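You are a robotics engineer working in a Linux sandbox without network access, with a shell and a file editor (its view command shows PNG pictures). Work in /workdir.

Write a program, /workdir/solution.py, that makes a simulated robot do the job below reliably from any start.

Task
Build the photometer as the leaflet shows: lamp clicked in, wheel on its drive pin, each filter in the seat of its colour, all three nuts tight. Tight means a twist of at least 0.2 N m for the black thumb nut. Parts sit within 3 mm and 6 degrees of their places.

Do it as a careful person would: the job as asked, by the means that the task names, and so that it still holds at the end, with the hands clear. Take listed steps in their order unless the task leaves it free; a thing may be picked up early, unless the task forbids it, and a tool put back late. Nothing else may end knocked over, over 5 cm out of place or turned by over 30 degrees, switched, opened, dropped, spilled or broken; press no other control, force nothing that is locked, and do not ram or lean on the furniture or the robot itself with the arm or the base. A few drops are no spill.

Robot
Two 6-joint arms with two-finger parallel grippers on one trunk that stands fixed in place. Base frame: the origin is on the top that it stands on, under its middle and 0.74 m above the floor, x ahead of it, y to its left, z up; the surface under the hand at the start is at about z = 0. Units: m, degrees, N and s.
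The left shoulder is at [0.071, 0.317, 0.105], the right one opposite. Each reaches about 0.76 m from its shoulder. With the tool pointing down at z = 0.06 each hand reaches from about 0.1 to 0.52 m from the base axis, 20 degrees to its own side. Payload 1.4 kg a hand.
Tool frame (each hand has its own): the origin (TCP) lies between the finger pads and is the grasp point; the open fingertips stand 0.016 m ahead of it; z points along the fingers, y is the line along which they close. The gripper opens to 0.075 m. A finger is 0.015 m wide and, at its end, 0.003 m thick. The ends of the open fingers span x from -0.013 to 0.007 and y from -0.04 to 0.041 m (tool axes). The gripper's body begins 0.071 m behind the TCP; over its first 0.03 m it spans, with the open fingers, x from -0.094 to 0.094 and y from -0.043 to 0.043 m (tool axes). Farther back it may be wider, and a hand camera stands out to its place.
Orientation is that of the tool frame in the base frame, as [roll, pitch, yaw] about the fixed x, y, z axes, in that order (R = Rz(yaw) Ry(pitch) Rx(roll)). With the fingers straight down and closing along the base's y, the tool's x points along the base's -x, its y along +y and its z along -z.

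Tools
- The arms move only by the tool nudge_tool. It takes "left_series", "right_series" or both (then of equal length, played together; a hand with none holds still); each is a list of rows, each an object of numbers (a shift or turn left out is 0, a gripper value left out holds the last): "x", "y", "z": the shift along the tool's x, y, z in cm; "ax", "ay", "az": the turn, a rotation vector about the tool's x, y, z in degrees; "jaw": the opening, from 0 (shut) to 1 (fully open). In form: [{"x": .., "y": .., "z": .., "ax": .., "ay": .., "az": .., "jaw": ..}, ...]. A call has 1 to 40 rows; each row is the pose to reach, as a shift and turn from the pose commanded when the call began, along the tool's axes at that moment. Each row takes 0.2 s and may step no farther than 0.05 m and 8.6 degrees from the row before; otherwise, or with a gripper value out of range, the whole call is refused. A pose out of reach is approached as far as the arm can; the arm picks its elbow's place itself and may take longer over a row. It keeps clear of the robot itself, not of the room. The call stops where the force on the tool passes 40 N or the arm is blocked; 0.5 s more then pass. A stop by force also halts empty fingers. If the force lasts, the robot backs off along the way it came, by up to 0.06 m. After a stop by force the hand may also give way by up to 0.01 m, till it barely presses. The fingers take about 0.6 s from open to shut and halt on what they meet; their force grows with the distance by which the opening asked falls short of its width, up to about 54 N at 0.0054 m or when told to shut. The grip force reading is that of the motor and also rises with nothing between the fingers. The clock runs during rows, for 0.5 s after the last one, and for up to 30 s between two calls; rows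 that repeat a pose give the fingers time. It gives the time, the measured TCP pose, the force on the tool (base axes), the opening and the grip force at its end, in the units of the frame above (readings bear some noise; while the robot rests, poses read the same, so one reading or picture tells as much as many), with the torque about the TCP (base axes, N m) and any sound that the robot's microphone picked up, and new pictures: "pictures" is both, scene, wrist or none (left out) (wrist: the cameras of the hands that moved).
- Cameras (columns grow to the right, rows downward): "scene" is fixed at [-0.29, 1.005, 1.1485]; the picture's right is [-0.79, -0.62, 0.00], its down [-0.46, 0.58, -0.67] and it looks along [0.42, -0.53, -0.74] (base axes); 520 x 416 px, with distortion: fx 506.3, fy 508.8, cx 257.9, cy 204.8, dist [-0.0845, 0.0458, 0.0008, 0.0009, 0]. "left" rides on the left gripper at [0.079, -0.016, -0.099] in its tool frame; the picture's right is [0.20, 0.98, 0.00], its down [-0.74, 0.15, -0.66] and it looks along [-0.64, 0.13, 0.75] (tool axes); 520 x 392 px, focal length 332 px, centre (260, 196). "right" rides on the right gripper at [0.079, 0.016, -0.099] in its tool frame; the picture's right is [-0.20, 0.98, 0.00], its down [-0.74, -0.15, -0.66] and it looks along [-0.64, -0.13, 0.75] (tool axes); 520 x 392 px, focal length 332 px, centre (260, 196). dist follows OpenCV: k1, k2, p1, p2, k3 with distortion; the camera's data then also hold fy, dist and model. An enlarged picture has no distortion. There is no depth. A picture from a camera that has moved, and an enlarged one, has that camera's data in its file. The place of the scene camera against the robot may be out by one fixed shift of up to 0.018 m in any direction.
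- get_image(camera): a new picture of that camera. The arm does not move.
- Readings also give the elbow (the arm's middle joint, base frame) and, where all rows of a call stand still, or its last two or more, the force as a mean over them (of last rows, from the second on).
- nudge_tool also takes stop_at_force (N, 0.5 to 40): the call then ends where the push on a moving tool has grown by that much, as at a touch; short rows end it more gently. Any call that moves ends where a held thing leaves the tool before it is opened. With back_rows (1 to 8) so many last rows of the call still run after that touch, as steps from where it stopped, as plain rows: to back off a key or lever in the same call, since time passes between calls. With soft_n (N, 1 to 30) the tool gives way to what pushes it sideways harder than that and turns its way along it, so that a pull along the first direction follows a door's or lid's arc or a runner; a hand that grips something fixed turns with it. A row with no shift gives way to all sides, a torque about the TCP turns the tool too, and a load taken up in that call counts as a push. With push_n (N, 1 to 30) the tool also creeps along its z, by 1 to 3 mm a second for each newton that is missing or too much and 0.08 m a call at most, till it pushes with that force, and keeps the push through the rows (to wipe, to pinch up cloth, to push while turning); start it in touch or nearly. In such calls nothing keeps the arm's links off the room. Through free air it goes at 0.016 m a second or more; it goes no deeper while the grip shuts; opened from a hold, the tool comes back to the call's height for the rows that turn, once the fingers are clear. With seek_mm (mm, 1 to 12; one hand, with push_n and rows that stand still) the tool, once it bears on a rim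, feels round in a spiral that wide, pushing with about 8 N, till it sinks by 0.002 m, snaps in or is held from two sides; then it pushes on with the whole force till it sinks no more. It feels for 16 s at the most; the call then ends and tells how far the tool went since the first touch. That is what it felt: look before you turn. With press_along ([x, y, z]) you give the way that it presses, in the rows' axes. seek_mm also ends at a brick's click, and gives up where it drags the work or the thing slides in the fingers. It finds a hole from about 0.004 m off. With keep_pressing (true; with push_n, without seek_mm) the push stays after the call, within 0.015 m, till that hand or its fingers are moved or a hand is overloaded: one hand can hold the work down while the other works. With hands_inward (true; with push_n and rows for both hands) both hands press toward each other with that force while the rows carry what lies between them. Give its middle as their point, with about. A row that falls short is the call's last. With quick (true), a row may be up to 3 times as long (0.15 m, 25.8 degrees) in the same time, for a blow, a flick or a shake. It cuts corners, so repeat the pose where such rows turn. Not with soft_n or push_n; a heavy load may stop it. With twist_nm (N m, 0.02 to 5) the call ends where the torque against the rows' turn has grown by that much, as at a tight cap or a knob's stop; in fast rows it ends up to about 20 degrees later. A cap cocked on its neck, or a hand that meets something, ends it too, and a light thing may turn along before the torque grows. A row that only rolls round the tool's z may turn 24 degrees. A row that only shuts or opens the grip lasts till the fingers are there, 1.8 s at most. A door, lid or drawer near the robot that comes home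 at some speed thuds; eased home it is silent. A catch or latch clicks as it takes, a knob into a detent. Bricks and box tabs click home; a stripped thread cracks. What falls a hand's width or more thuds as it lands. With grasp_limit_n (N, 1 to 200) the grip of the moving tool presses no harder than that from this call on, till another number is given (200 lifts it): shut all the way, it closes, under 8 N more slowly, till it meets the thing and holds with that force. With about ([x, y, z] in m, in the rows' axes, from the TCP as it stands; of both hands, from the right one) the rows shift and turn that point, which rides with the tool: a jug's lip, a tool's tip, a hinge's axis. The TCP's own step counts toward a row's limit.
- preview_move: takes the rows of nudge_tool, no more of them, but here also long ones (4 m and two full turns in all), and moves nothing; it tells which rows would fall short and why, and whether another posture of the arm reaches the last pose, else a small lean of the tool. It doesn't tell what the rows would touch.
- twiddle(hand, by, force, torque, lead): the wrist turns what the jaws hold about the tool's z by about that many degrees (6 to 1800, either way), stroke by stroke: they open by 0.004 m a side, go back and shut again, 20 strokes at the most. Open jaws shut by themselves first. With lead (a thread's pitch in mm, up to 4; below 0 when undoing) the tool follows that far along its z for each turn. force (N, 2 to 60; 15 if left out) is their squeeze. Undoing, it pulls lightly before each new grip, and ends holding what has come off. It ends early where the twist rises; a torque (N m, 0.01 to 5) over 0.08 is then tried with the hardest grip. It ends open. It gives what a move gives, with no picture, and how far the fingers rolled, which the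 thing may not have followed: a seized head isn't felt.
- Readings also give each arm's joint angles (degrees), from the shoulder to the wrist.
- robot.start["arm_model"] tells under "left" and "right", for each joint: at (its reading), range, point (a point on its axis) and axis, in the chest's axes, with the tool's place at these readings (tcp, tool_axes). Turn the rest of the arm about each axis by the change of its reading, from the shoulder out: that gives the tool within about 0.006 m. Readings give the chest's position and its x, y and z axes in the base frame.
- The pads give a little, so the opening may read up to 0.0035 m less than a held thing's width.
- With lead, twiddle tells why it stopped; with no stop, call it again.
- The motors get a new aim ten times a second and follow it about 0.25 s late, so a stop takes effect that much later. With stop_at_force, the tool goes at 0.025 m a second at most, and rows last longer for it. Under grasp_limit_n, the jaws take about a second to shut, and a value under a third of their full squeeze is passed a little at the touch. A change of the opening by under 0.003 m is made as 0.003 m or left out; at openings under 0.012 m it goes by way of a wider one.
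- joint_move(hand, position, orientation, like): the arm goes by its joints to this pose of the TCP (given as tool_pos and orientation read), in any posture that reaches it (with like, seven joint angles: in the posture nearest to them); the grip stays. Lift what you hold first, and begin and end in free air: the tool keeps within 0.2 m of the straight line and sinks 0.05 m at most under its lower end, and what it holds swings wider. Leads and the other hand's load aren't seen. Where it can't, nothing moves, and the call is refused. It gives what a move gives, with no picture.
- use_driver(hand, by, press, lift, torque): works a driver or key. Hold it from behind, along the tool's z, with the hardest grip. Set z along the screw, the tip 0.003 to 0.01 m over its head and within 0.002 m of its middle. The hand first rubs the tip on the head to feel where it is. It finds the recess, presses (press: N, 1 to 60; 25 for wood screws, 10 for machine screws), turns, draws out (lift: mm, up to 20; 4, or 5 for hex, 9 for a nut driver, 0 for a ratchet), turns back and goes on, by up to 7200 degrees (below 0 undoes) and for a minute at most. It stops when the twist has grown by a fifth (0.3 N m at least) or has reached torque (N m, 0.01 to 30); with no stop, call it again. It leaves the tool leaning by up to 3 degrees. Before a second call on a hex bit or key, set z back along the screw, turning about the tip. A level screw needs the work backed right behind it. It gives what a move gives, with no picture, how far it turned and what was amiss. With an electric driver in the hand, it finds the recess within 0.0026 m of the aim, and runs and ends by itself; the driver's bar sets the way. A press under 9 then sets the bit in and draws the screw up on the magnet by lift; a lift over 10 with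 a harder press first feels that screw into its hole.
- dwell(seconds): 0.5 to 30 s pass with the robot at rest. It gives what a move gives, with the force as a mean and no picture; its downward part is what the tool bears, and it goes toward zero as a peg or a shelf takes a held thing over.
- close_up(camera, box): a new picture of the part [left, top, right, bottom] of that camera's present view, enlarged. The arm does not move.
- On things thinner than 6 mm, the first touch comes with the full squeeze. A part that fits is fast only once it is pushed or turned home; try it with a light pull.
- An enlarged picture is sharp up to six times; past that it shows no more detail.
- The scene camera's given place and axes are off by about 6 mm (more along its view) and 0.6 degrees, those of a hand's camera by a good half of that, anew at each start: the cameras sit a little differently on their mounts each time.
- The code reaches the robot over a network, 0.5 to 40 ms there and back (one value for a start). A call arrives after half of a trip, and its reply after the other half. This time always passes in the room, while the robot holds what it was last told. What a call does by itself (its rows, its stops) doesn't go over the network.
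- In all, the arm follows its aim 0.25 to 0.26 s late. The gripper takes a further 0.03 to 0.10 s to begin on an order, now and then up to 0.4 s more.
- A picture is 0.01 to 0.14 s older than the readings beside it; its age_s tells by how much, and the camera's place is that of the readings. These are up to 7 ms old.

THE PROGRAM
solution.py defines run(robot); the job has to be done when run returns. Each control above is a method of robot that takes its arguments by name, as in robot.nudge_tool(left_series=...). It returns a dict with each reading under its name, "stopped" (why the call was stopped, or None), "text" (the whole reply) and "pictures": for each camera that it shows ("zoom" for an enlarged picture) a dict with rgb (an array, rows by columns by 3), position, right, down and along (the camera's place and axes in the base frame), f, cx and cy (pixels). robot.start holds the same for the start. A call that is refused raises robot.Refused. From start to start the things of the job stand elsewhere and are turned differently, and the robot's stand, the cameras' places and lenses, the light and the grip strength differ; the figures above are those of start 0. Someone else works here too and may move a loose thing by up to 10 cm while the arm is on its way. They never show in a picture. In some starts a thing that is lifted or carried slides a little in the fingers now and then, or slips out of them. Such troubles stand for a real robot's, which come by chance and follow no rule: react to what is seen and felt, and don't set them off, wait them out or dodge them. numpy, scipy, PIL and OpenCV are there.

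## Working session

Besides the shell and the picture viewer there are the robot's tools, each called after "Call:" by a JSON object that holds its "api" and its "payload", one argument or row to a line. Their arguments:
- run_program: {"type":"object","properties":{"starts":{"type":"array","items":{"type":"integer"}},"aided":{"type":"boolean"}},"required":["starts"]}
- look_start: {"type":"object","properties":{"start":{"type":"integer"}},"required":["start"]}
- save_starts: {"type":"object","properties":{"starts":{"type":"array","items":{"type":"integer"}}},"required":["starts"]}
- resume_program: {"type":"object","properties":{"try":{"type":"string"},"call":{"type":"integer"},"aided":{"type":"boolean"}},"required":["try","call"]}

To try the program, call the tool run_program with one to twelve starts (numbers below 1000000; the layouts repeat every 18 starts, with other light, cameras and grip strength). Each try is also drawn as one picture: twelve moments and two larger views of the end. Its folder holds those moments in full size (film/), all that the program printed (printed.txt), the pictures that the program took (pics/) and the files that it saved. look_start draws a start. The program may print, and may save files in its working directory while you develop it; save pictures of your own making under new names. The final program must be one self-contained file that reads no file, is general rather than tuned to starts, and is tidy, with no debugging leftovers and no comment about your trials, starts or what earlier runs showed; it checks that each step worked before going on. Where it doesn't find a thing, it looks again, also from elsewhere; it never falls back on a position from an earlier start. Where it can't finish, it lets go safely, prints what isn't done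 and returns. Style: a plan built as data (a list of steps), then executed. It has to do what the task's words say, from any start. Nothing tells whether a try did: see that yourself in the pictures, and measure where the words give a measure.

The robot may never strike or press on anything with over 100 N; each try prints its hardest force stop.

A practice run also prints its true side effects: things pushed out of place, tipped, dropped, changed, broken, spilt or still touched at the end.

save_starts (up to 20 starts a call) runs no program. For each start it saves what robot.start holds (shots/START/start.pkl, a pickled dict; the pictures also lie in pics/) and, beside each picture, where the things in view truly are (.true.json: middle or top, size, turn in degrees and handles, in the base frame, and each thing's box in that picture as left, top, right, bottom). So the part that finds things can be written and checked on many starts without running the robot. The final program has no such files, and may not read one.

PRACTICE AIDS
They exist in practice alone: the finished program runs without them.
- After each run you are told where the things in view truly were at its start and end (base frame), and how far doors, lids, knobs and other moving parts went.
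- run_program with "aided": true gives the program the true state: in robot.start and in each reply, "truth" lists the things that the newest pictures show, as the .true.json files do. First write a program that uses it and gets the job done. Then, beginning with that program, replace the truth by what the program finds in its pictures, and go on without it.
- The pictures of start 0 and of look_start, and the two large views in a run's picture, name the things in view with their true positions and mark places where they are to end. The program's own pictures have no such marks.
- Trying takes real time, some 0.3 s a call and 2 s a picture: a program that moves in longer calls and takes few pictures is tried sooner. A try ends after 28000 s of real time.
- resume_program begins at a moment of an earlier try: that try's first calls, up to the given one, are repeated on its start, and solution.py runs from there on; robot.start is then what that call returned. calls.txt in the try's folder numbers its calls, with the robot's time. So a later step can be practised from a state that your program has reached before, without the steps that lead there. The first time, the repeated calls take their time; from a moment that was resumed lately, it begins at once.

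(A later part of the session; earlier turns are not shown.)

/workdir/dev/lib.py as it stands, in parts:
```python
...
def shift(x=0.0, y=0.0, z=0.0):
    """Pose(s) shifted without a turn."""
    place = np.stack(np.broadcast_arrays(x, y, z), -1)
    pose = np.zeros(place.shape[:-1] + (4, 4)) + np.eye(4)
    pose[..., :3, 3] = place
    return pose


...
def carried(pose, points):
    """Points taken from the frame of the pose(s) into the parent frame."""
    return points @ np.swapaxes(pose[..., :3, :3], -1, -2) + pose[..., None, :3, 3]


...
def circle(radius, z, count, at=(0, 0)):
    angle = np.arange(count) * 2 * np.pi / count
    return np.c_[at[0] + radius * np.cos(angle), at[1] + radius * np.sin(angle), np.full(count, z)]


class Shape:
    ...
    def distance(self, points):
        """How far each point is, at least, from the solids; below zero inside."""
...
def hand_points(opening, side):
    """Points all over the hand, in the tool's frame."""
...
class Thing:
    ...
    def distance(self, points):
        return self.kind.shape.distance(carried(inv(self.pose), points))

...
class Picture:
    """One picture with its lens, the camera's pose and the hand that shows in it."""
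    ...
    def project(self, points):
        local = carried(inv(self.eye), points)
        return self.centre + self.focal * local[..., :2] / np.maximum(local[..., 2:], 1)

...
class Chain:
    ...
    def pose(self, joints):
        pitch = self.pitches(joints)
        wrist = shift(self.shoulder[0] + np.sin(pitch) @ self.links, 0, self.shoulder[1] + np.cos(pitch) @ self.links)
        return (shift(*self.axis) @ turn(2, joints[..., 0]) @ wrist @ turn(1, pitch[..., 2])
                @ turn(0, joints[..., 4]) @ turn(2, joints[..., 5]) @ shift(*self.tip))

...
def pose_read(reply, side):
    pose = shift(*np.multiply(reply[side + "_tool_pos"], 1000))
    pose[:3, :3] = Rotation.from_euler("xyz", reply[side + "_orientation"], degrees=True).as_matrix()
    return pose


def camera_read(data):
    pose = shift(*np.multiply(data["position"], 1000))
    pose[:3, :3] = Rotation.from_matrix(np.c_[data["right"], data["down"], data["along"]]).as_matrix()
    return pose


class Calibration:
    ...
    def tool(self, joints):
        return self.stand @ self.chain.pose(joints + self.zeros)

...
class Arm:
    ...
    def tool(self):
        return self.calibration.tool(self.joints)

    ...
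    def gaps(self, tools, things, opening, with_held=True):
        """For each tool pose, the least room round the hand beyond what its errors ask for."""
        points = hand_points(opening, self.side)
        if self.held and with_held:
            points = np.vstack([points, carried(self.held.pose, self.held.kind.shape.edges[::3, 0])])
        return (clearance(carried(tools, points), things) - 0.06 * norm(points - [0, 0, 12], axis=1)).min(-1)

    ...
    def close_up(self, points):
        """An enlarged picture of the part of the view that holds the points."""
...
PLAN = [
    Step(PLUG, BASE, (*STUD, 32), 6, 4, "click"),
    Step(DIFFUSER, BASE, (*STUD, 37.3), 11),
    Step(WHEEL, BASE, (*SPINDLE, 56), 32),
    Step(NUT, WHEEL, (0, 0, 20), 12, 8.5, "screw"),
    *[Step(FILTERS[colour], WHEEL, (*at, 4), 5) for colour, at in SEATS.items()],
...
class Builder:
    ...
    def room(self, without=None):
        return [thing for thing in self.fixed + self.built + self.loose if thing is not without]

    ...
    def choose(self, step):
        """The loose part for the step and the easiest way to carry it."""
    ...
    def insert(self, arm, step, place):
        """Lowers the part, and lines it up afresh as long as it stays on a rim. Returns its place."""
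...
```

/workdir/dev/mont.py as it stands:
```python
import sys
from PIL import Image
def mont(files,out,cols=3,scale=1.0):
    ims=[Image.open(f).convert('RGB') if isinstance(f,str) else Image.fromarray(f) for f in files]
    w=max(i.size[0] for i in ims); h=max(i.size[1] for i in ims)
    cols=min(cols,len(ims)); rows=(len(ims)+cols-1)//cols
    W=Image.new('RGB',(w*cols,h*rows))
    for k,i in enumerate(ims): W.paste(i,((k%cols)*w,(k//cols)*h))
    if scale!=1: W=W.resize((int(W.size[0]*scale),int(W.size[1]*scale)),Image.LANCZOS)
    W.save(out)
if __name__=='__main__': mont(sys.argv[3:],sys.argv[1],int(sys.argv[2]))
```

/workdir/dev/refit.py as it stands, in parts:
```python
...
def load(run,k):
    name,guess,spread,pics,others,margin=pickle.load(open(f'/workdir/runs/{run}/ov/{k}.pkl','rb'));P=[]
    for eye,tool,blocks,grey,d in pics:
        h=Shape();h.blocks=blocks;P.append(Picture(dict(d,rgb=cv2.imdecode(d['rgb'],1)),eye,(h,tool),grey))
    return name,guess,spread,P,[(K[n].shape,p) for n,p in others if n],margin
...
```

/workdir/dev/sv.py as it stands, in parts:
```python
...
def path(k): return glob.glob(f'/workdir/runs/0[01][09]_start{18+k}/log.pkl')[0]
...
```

Call:
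{"api": "resume_program", "payload": {
  "try": "019_start27",
  "call": 220
}}

```text
start 27: the program ran to its end; ended at 330 s after 25 calls; force stops 0; side effects: ph nut is still touched; picture: runs/022_start27/film.png
truly, at the start (base frame, m): white lamp diffuser middle [0.302, -0.354, 0.011], turned -89.0 degrees; filter wheel middle [0.447, 0.248, 0.01], turned 90.0 degrees; red colour filter middle [0.273, 0.134, 0.012], turned -92.0 degrees; orange colour filter middle [0.223, 0.185, 0.012], turned -92.0 degrees; green colour filter middle [0.22, 0.085, 0.012], turned -92.0 degrees; blue colour filter middle [0.272, 0.084, 0.012], turned -92.0 degrees; purple colour filter middle [0.221, 0.135, 0.012], turned -92.0 degrees; white colour filter middle [0.275, 0.184, 0.012], turned -92.0 degrees; spacer tube middle [0.303, -0.404, 0.028], turned -89.0 degrees; spacer tube middle [0.304, -0.454, 0.028], turned -89.0 degrees; blue vial bridge middle [0.494, -0.376, 0.012], turned 125.0 degrees; black sensor hood middle [0.278, 0.366, 0.031], turned -164.0 degrees; brass lamp plug middle [0.249, -0.305, 0.012], turned -89.0 degrees; black thumb nut middle [0.25, -0.355, 0.012], turned -89.0 degrees; black thumb nut middle [0.251, -0.405, 0.012], turned -89.0 degrees; black thumb nut middle [0.252, -0.455, 0.012], turned -89.0 degrees
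truly, at the end (base frame, m): white lamp diffuser middle [0.335, -0.118, 0.044], turned -67.0 degrees; filter wheel middle [0.334, -0.07, 0.066], turned -90.0 degrees; red colour filter middle [0.273, 0.134, 0.012], turned -92.0 degrees; orange colour filter middle [0.223, 0.185, 0.012], turned -92.0 degrees; yellow colour filter middle [0.276, 0.234, 0.012], turned -92.0 degrees; green colour filter middle [0.22, 0.085, 0.012], turned -92.0 degrees; teal colour filter middle [0.224, 0.235, 0.012], turned -92.0 degrees; blue colour filter middle [0.272, 0.084, 0.012], turned -92.0 degrees; purple colour filter middle [0.221, 0.135, 0.012], turned -92.0 degrees; white colour filter middle [0.275, 0.184, 0.012], turned -92.0 degrees; spacer tube middle [0.298, -0.403, 0.028], turned -88.0 degrees; spacer tube middle [0.304, -0.454, 0.028], turned -89.0 degrees; blue vial bridge middle [0.494, -0.376, 0.012], turned 125.0 degrees; black sensor hood middle [0.278, 0.366, 0.031], turned -164.0 degrees; black thumb nut middle [0.25, -0.355, 0.012], turned -89.0 degrees; black thumb nut middle [0.335, -0.07, 0.092], turned 4.0 degrees
```

```bash
cd /workdir/runs; cut -c1-200 $(ls -d 0*|tail -1)/log.txt | grep "^#"
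```

```text
#221 313s r run<<module> 1 p[341.  -80.2 104. ] F[1.5 2.3 4.7] T[-0.11, -0.11, 0.1] o25.2 
#222 314s r run<<module> 1 p[340.4 -80.3 103.9] F[2.9 2.5 6.5] T[-0.09, -0.07, 0.08] o25.2 
#223 314s r run<<module> 1 p[340.  -80.4 103.9] F[3.1 2.5 5.2] T[-0.09, -0.14, 0.11] o25.2 
#224 315s r run<<module> 1 p[339.8 -80.4 103.9] F[3.6 2.2 5.6] T[-0.17, -0.02, 0.08] o25.2 
#225 316s r run<<module> 1 p[339.4 -80.4 103.9] F[3.8 3.7 5.4] T[-0.25, -0.05, 0.09] o25.2 
#226 317s r run<<module> 1 p[338.8 -80.3 103.9] F[2.3 3.3 6.7] T[-0.25, -0.02, 0.11] o25.2 
#227 317s r run<<module> 1 p[338.4 -80.2 103.9] F[4.1 3.6 6.8] T[-0.28, 0.02, 0.06] o25.2 
#228 318s r run<<module> 1 p[337.9 -79.9 103.6] F[3.2 3.6 6.1] T[-0.14, 0.02, 0.08] o25.2 
#229 319s r run<<module> 1 p[337.5 -79.7 103.5] F[4.3 3.2 5.2] T[-0.25, 0.13, 0.03] o25.2 
#230 319s r run<<module> 1 p[337.2 -79.4 103.5] F[4.1 3.8 5. ] T[-0.24, 0.1, 0.07] o25.2 
#231 320s r run<<module> 1 p[336.6 -78.7 103.5] F[-1.5  0.  -1. ] T[-0.42, 0.25, -0.08] o25.2 
#232 321s r run<<module> 1 p[336.8 -78.6 103.7] F[-4.1 -1.9 -1.8] T[-0.4, 0.29, -0.07] o25.2 
#233 322s r run<<module> 1 p[337.  -78.5 103.6] F[-2.4 -1.7 -0.9] T[-0.44, 0.33, -0.1] o25.2 
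#234 322s r run<<module> 1 p[337.3 -78.9 103.6] F[2.6 2.5 3.4] T[-0.4, 0.27, -0.07] o25.2 
#235 323s r run<<module> 1 p[337.9 -79.3 103.4] F[2.3 3.3 4.4] T[-0.43, 0.19, -0.07] o25.2 
#236 324s r run<<module> 1 p[338.8 -79.6 103.6] F[-0.2  1.1 -0.5] T[-0.39, 0.2, -0.09] o25.2 
#237 324s r run<<module> 1 p[339.3 -79.5 103.5] F[-4.1 -2.7 -1.2] T[-0.16, -0.08, -0.02] o25.2 
#238 325s r run<<module> 1 p[339.6 -79.3 103.7] F[ 0.7  0.9 -0.3] T[-0.35, 0.1, -0.06] o25.2 
#239 326s r run<<module> 1 p[340.  -79.3 103.6] F[2.7 1.8 4.6] T[-0.12, -0.06, -0.06] o25.2 
#240 326s r run<<module> 1 p[340.4 -79.  103.7] F[-1.8 -1.   2.2] T[-0.21, 0.08, -0.03] o25.2 
#241 327s r run<<module> 1 p[341.2 -78.9 103.8] F[-2.8 -1.5 -0.3] T[-0.03, -0.05, -0.05] o25.2 
#242 328s r run<<module> 1 p[341.3 -78.2 103.6] F[3.3 2.5 5.4] T[0.08, -0.02, -0.09] o25.2 
#243 329s r run<<module> 1 p[341.5 -78.  103.6] F[4.  3.9 6.7] T[0.03, -0.05, -0.04] o25.2 
#244 330s r run<<module> 1 p[341.7 -77.7 103.7] F[3.2 2.7 6.7] T[0.02, 0.02, -0.06] o25.2 
#245 330s r run<<module> 1 p[341.9 -77.4 103.9] F[2.3 2.  3.5] T[0.02, -0.04, -0.05] o25.2 
```

```bash
cd /workdir/dev
cat > off.py <<'E'
"""offline builder from a checkpoint"""
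import sys;sys.path.insert(0,'/workdir/dev')
import lib as M,hooks,pickle,numpy as np,time
from lib import *
class R: pass
def builder(path):
    r=R();r.start=pickle.load(open('/workdir/runs/'+path,'rb'))['start'];return hooks.load(r,M,path)[0]
E
python - <<'E'
from off import *
b=builder('019_start27/ck/1.pkl')
for t in b.loose: print(t.kind.name,t.place,end='; ')
thing,c=b.choose(PLAN[1]);tool=thing.pose@c.grip
print('\n',c.cost,tool[:3,:3],c.arm.gaps(np.array([shift(z=z)@tool for z in (0,12,25,40)]),b.room(thing),42))
P=carried(tool,hand_points(42,'right'))
for t in b.room(thing):
    d=t.distance(P)
    if d.min()<25: print(t.kind.name,d.min(),hand_points(42,'right')[d.argmin()])
b=builder('019_start27/ck/2.pkl');thing,c=b.choose(PLAN[2]);print(c.cost,c.arm.side)
E
sed -n '/STEP 0/,/STEP 1/p' ../runs/019_start27/log.txt | head -14 | cut -c1-160; sed -n '/STEP 2/,/STEP 3/p' ../runs/019_start27/log.txt | head -4 | cut -c1-160
```

```text
wheel [440.4 265.3   1.3]; bridge [ 510.9 -362.     1.5]; hood [266.2 380.2   2.5]; red filter [269.6 142.4   0.6]; green filter [217.4  91.6   0.8]; blue filter [270.1  92.5   1.1]; orange filter [217.3 192.2   0.6]; purple filter [217.9 142.5   1.5]; teal filter [216.7 242.4   2.3]; thumb nut [ 272.3 -450.6   -0. ]; yellow filter [269.5 243.6   2.8]; thumb nut [ 269.4 -399.9    0.1]; spacer [ 324.1 -447.7    0.3]; white filter [269.9 193.2  -1.4]; thumb nut [ 265.8 -348.7   -1.6]; spacer [ 321.6 -397.7    2.6]; diffuser [ 317.6 -346.8    0.5]; vial [ 148.2 -397.8   -0.2]; 
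 2.8453917675073863 [[ 0.2  1.   0. ]
 [ 1.  -0.2 -0. ]
 [ 0.   0.  -1. ]] [ 2.5  6.6 10.5 15.4]
thumb nut 19.984507245680735 [-29. -28. -13.]
thumb nut 11.142214597230808 [ -9.7 -26.3  -2. ]
spacer 6.4271813963502655 [-36.5  21.  -29. ]
2.3937425674979065 left
STEP 0 lamp plug
#92 139s l travel<park 39 p[294.6 510.1 319.4] F[0.7 1.3 2.1] T[0.03, -0.07, -0.06] o75.0 
#93 144s r travel<take 23 p[ 245.7 -304.6  100.4] F[0.9 0.  2.2] T[0.04, 0.06, -0.05] o33.6 
  fit32 measure lamp plug q0.84 n104 at[ 262.4 -300.5    2.9] d[ 0.5 -1.1  0.4 -0.1 -0.1  0. ]
  fit33 measure lamp plug q0.93 n104 at[ 261.6 -300.2    4.8] d[-0.8  0.3  1.9 -0.2 -0.1  0. ]
#97 148s r move<take 6 p[ 250.2 -305.    49.8] F[0.  0.  1.3] T[0.05, 0.01, -0.04] o33.6 
#98 150s r move<take 2 p[ 248.6 -305.9   43.7] F[0.4 1.2 2.3] T[0.05, 0.04, -0.06] o33.6 
  fit34 measure lamp plug q0.92 n105 at[ 261.4 -301.     4.7] d[-0.2 -0.8 -0.2 -0.2 -0.   0. ]
#100 151s r move<take 4 p[ 247.7 -306.6   29.2] F[-0.2  1.5  1.7] T[0.07, 0.06, -0.07] o33.6 
#101 152s r move<settle 2 p[ 248.6 -306.8   25. ] F[0.1 0.2 2.3] T[0.01, 0.03, -0.05] o33.6 
#102 154s r set_fingers<take 1 p[ 248.5 -306.5   24.3] F[3.2 0.4 0.3] T[0.04, 0.02, -0.01] o17.1 {'grasp_limit_n': 40}
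#103 156s r move<take 5 p[ 249.4 -306.8   46.7] F[-0.8  0.2 -2.5] T[0.02, -0.03, -0.07] o17.1 
#104 158s r move<take 5 p[ 250.2 -307.    86.3] F[-0.3  0.  -2.5] T[0.03, 0.03, -0.03] o17.1 
#105 161s r travel<bring 11 p[ 332.7 -124.5   77.7] F[-4.  -2.5 -0.3] T[0.02, 0.03, 0.03] o17.1 
STEP 2 wheel
#161 222s r travel<park 14 p[ 286.4 -509.   326.4] F[-1.5  0.9 -4. ] T[-0.07, 0.01, 0.02] o39.8 
#162 230s l travel<take 37 p[449.7 239.  101.6] F[-4.6  1.8 -0.9] T[-0.06, 0.03, 0.02] o45.9 
  fit54 measure wheel q0.98 n991 at[436.1 266.7   1.6] d[-4.3  1.3  0.3 -0.3 -0.7 -0.1]
```

```bash
cat > /workdir/solution.py <<'E'
import sys; sys.path.insert(0,'/workdir/dev')
import lib as M,hooks,pickle,time
from lib import *
def run(robot):
    sc=robot.start['pictures']['scene'];eye=camera_read(sc);p=np.array([330,330,330.]);d=(p-eye[:3,3]);d/=norm(d)
    robot.nudge_tool(left_series=[{'z':-3},{'z':-6}])
    out=[]
    for mode in (0,1):
        z=np.cross([0,0,1],d);z/=norm(z);z*=np.sign(z[0])
        R=np.c_[np.cross(d,z),d,z] if mode==0 else np.c_[-d,np.cross(z,-d),z]
        o=robot.joint_move(hand='left',position=(p/1000).tolist(),orientation=Rotation.from_matrix(R).as_euler('xyz',degrees=True).tolist())
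        o=robot.nudge_tool(left_series=[{'jaw':.56}]);o=robot.dwell(seconds=1);T=pose_read(o,'left')
        u=Picture(sc,eye).project(carried(T,np.array([(-10,0,-60.)])))[0]
        out.append((T,robot.close_up(camera='scene',box=[int(u[0]-80),int(u[1]-64),int(u[0]+80),int(u[1]+64)])['pictures']['zoom']))
    pickle.dump(out,open('side.pkl','wb'))
E
```

```text
(no output)
```

Call:
{"api": "run_program", "payload": {
  "starts": [18]
}}

```text
start 18: the program crashed; ended at 5 s after 6 calls; force stops 0; side effects: none; picture: runs/023_start18/film.png
truly, at the start (base frame, m): white lamp diffuser middle [0.372, -0.059, 0.011], turned -126.0 degrees; filter wheel middle [0.441, 0.468, 0.01], turned -36.0 degrees; red colour filter middle [0.238, 0.467, 0.012], turned -74.0 degrees; orange colour filter middle [0.174, 0.5, 0.012], turned -74.0 degrees; yellow colour filter middle [0.21, 0.563, 0.012], turned -74.0 degrees; green colour filter middle [0.202, 0.404, 0.012], turned -74.0 degrees; blue colour filter middle [0.252, 0.419, 0.012], turned -74.0 degrees; purple colour filter middle [0.188, 0.452, 0.012], turned -74.0 degrees; white colour filter middle [0.224, 0.515, 0.012], turned -74.0 degrees; spacer tube middle [0.343, -0.1, 0.028], turned -126.0 degrees; spacer tube middle [0.314, -0.14, 0.028], turned -126.0 degrees; blue vial bridge middle [0.463, -0.283, 0.012], turned 89.0 degrees; brown standard vial middle [0.5, -0.063, 0.027], turned -14.0 degrees; black sensor hood middle [0.361, 0.668, 0.031], turned 41.0 degrees; brass lamp plug middle [0.359, 0.012, 0.012], turned -126.0 degrees; black thumb nut middle [0.33, -0.029, 0.012], turned -126.0 degrees
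truly, at the end (base frame, m): white lamp diffuser middle [0.372, -0.059, 0.011], turned -126.0 degrees; filter wheel middle [0.441, 0.468, 0.01], turned -36.0 degrees; red colour filter middle [0.238, 0.467, 0.012], turned -74.0 degrees; orange colour filter middle [0.174, 0.5, 0.012], turned -74.0 degrees; yellow colour filter middle [0.21, 0.563, 0.012], turned -74.0 degrees; green colour filter middle [0.202, 0.404, 0.012], turned -74.0 degrees; blue colour filter middle [0.252, 0.419, 0.012], turned -74.0 degrees; purple colour filter middle [0.188, 0.452, 0.012], turned -74.0 degrees; white colour filter middle [0.224, 0.515, 0.012], turned -74.0 degrees; spacer tube middle [0.343, -0.1, 0.028], turned -126.0 degrees; spacer tube middle [0.314, -0.14, 0.028], turned -126.0 degrees; blue vial bridge middle [0.463, -0.283, 0.012], turned 89.0 degrees; brown standard vial middle [0.5, -0.063, 0.027], turned -14.0 degrees; black sensor hood middle [0.361, 0.668, 0.031], turned 41.0 degrees; brass lamp plug middle [0.359, 0.012, 0.012], turned -126.0 degrees; black thumb nut middle [0.33, -0.029, 0.012], turned -126.0 degrees
Traceback (most recent call last):
  File "solution.py", line 11, in run
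    o=robot.joint_move(hand='left',position=(p/1000).tolist(),orientation=Rotation.from_matrix(R).as_euler('xyz',degrees=True).tolist())
Refused: it found no way there; nothing moved
```

```bash
cd /workdir/dev; python - <<'E'
from off import *
from mont import mont
import glob
ims=[]
for T,d in pickle.load(open(sorted(glob.glob('../runs/*/side.pkl'))[-1],'rb')):
    p=Picture(d,camera_read(d));im=cv2.resize(d['rgb'],None,fx=1.6,fy=1.6,interpolation=cv2.INTER_CUBIC);im=(255*(im/255)**.6).astype(np.uint8)
    for x,y in p.project(carried(T,hand_points(42,'left')))*1.6: cv2.circle(im,(int(x),int(y)),1,(255,0,255),-1)
    ims.append(im)
mont(ims,'../v/a.png',2)
E
```

```text
Traceback (most recent call last):
  File "<stdin>", line 5, in <module>
IndexError: list index out of range
```

View /workdir/v/a.png

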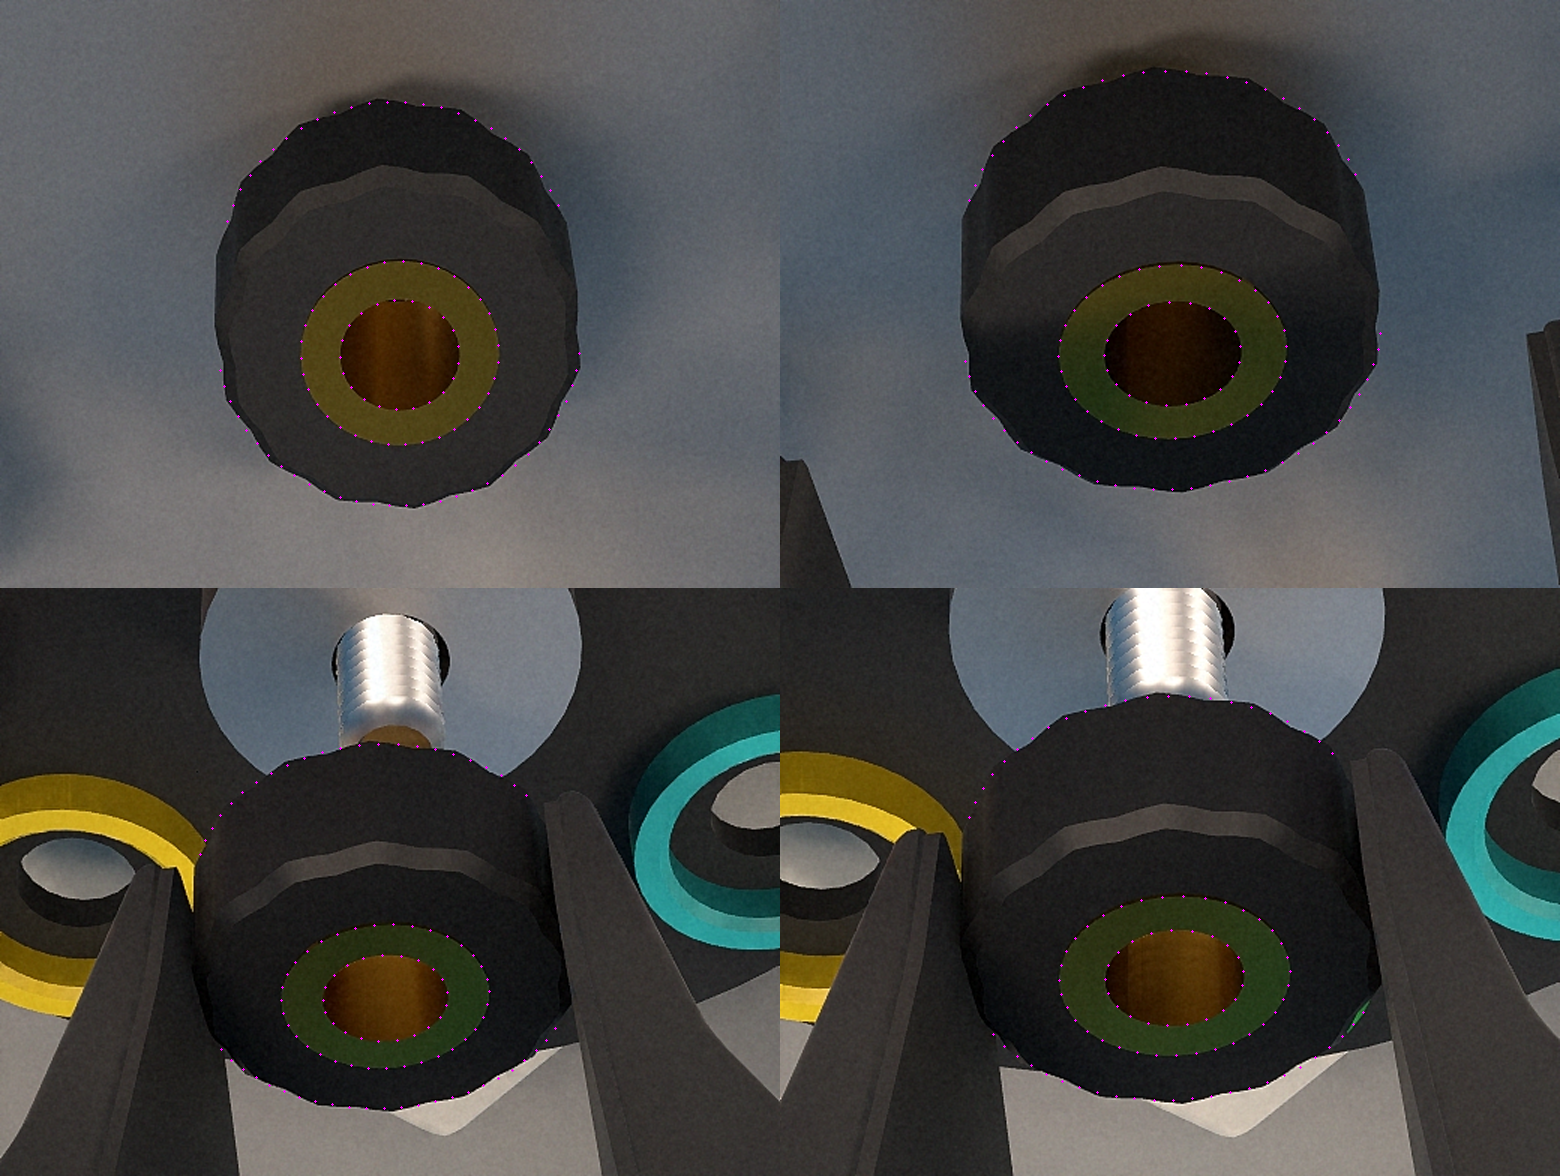

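```bash
cd /workdir; ls; ls dev dev/src; wc -l dev/src/*; cat dev/build.sh
```

```text
dev
pics
runs
shots
solution.py
start0
v
dev:
__pycache__
an1.py
an2.py
ba.py
ba_base.py
ba_parts.py
ba_parts2.py
base_fit.pkl
basefits.pkl
build.sh
cal7.pkl
calfits.pkl
colours.pkl
common.py
ds.py
foot.py
full.py
hooks.py
k1.py
kin0.py
lib.py
maximg.pkl
mont.py
off.py
refit.py
spots.pkl
src
survcal.pkl
sv.py
t1.py
t10.py
t11.py
t12.py
t13.py
t14.py
t15.py
t16.py
t2.py
t3.py
t4.py
t5.py
t6.py
t7.py
t8.py
t9.py
truth.pkl
x0.py

dev/src:
00_head.py
10_geometry.py
20_things.py
30_vision.py
35_finding.py
40_arm.py
45_moves.py
50_plan.py
60_builder.py
   17 dev/src/00_head.py
  141 dev/src/10_geometry.py
  162 dev/src/20_things.py
  247 dev/src/30_vision.py
   57 dev/src/35_finding.py
  127 dev/src/40_arm.py
  203 dev/src/45_moves.py
   77 dev/src/50_plan.py
  286 dev/src/60_builder.py
 1317 total
#!/bin/sh
cat /workdir/dev/src/[0-8]*.py > /workdir/dev/lib.py
cat /workdir/dev/src/*.py > /workdir/dev/full.py
```

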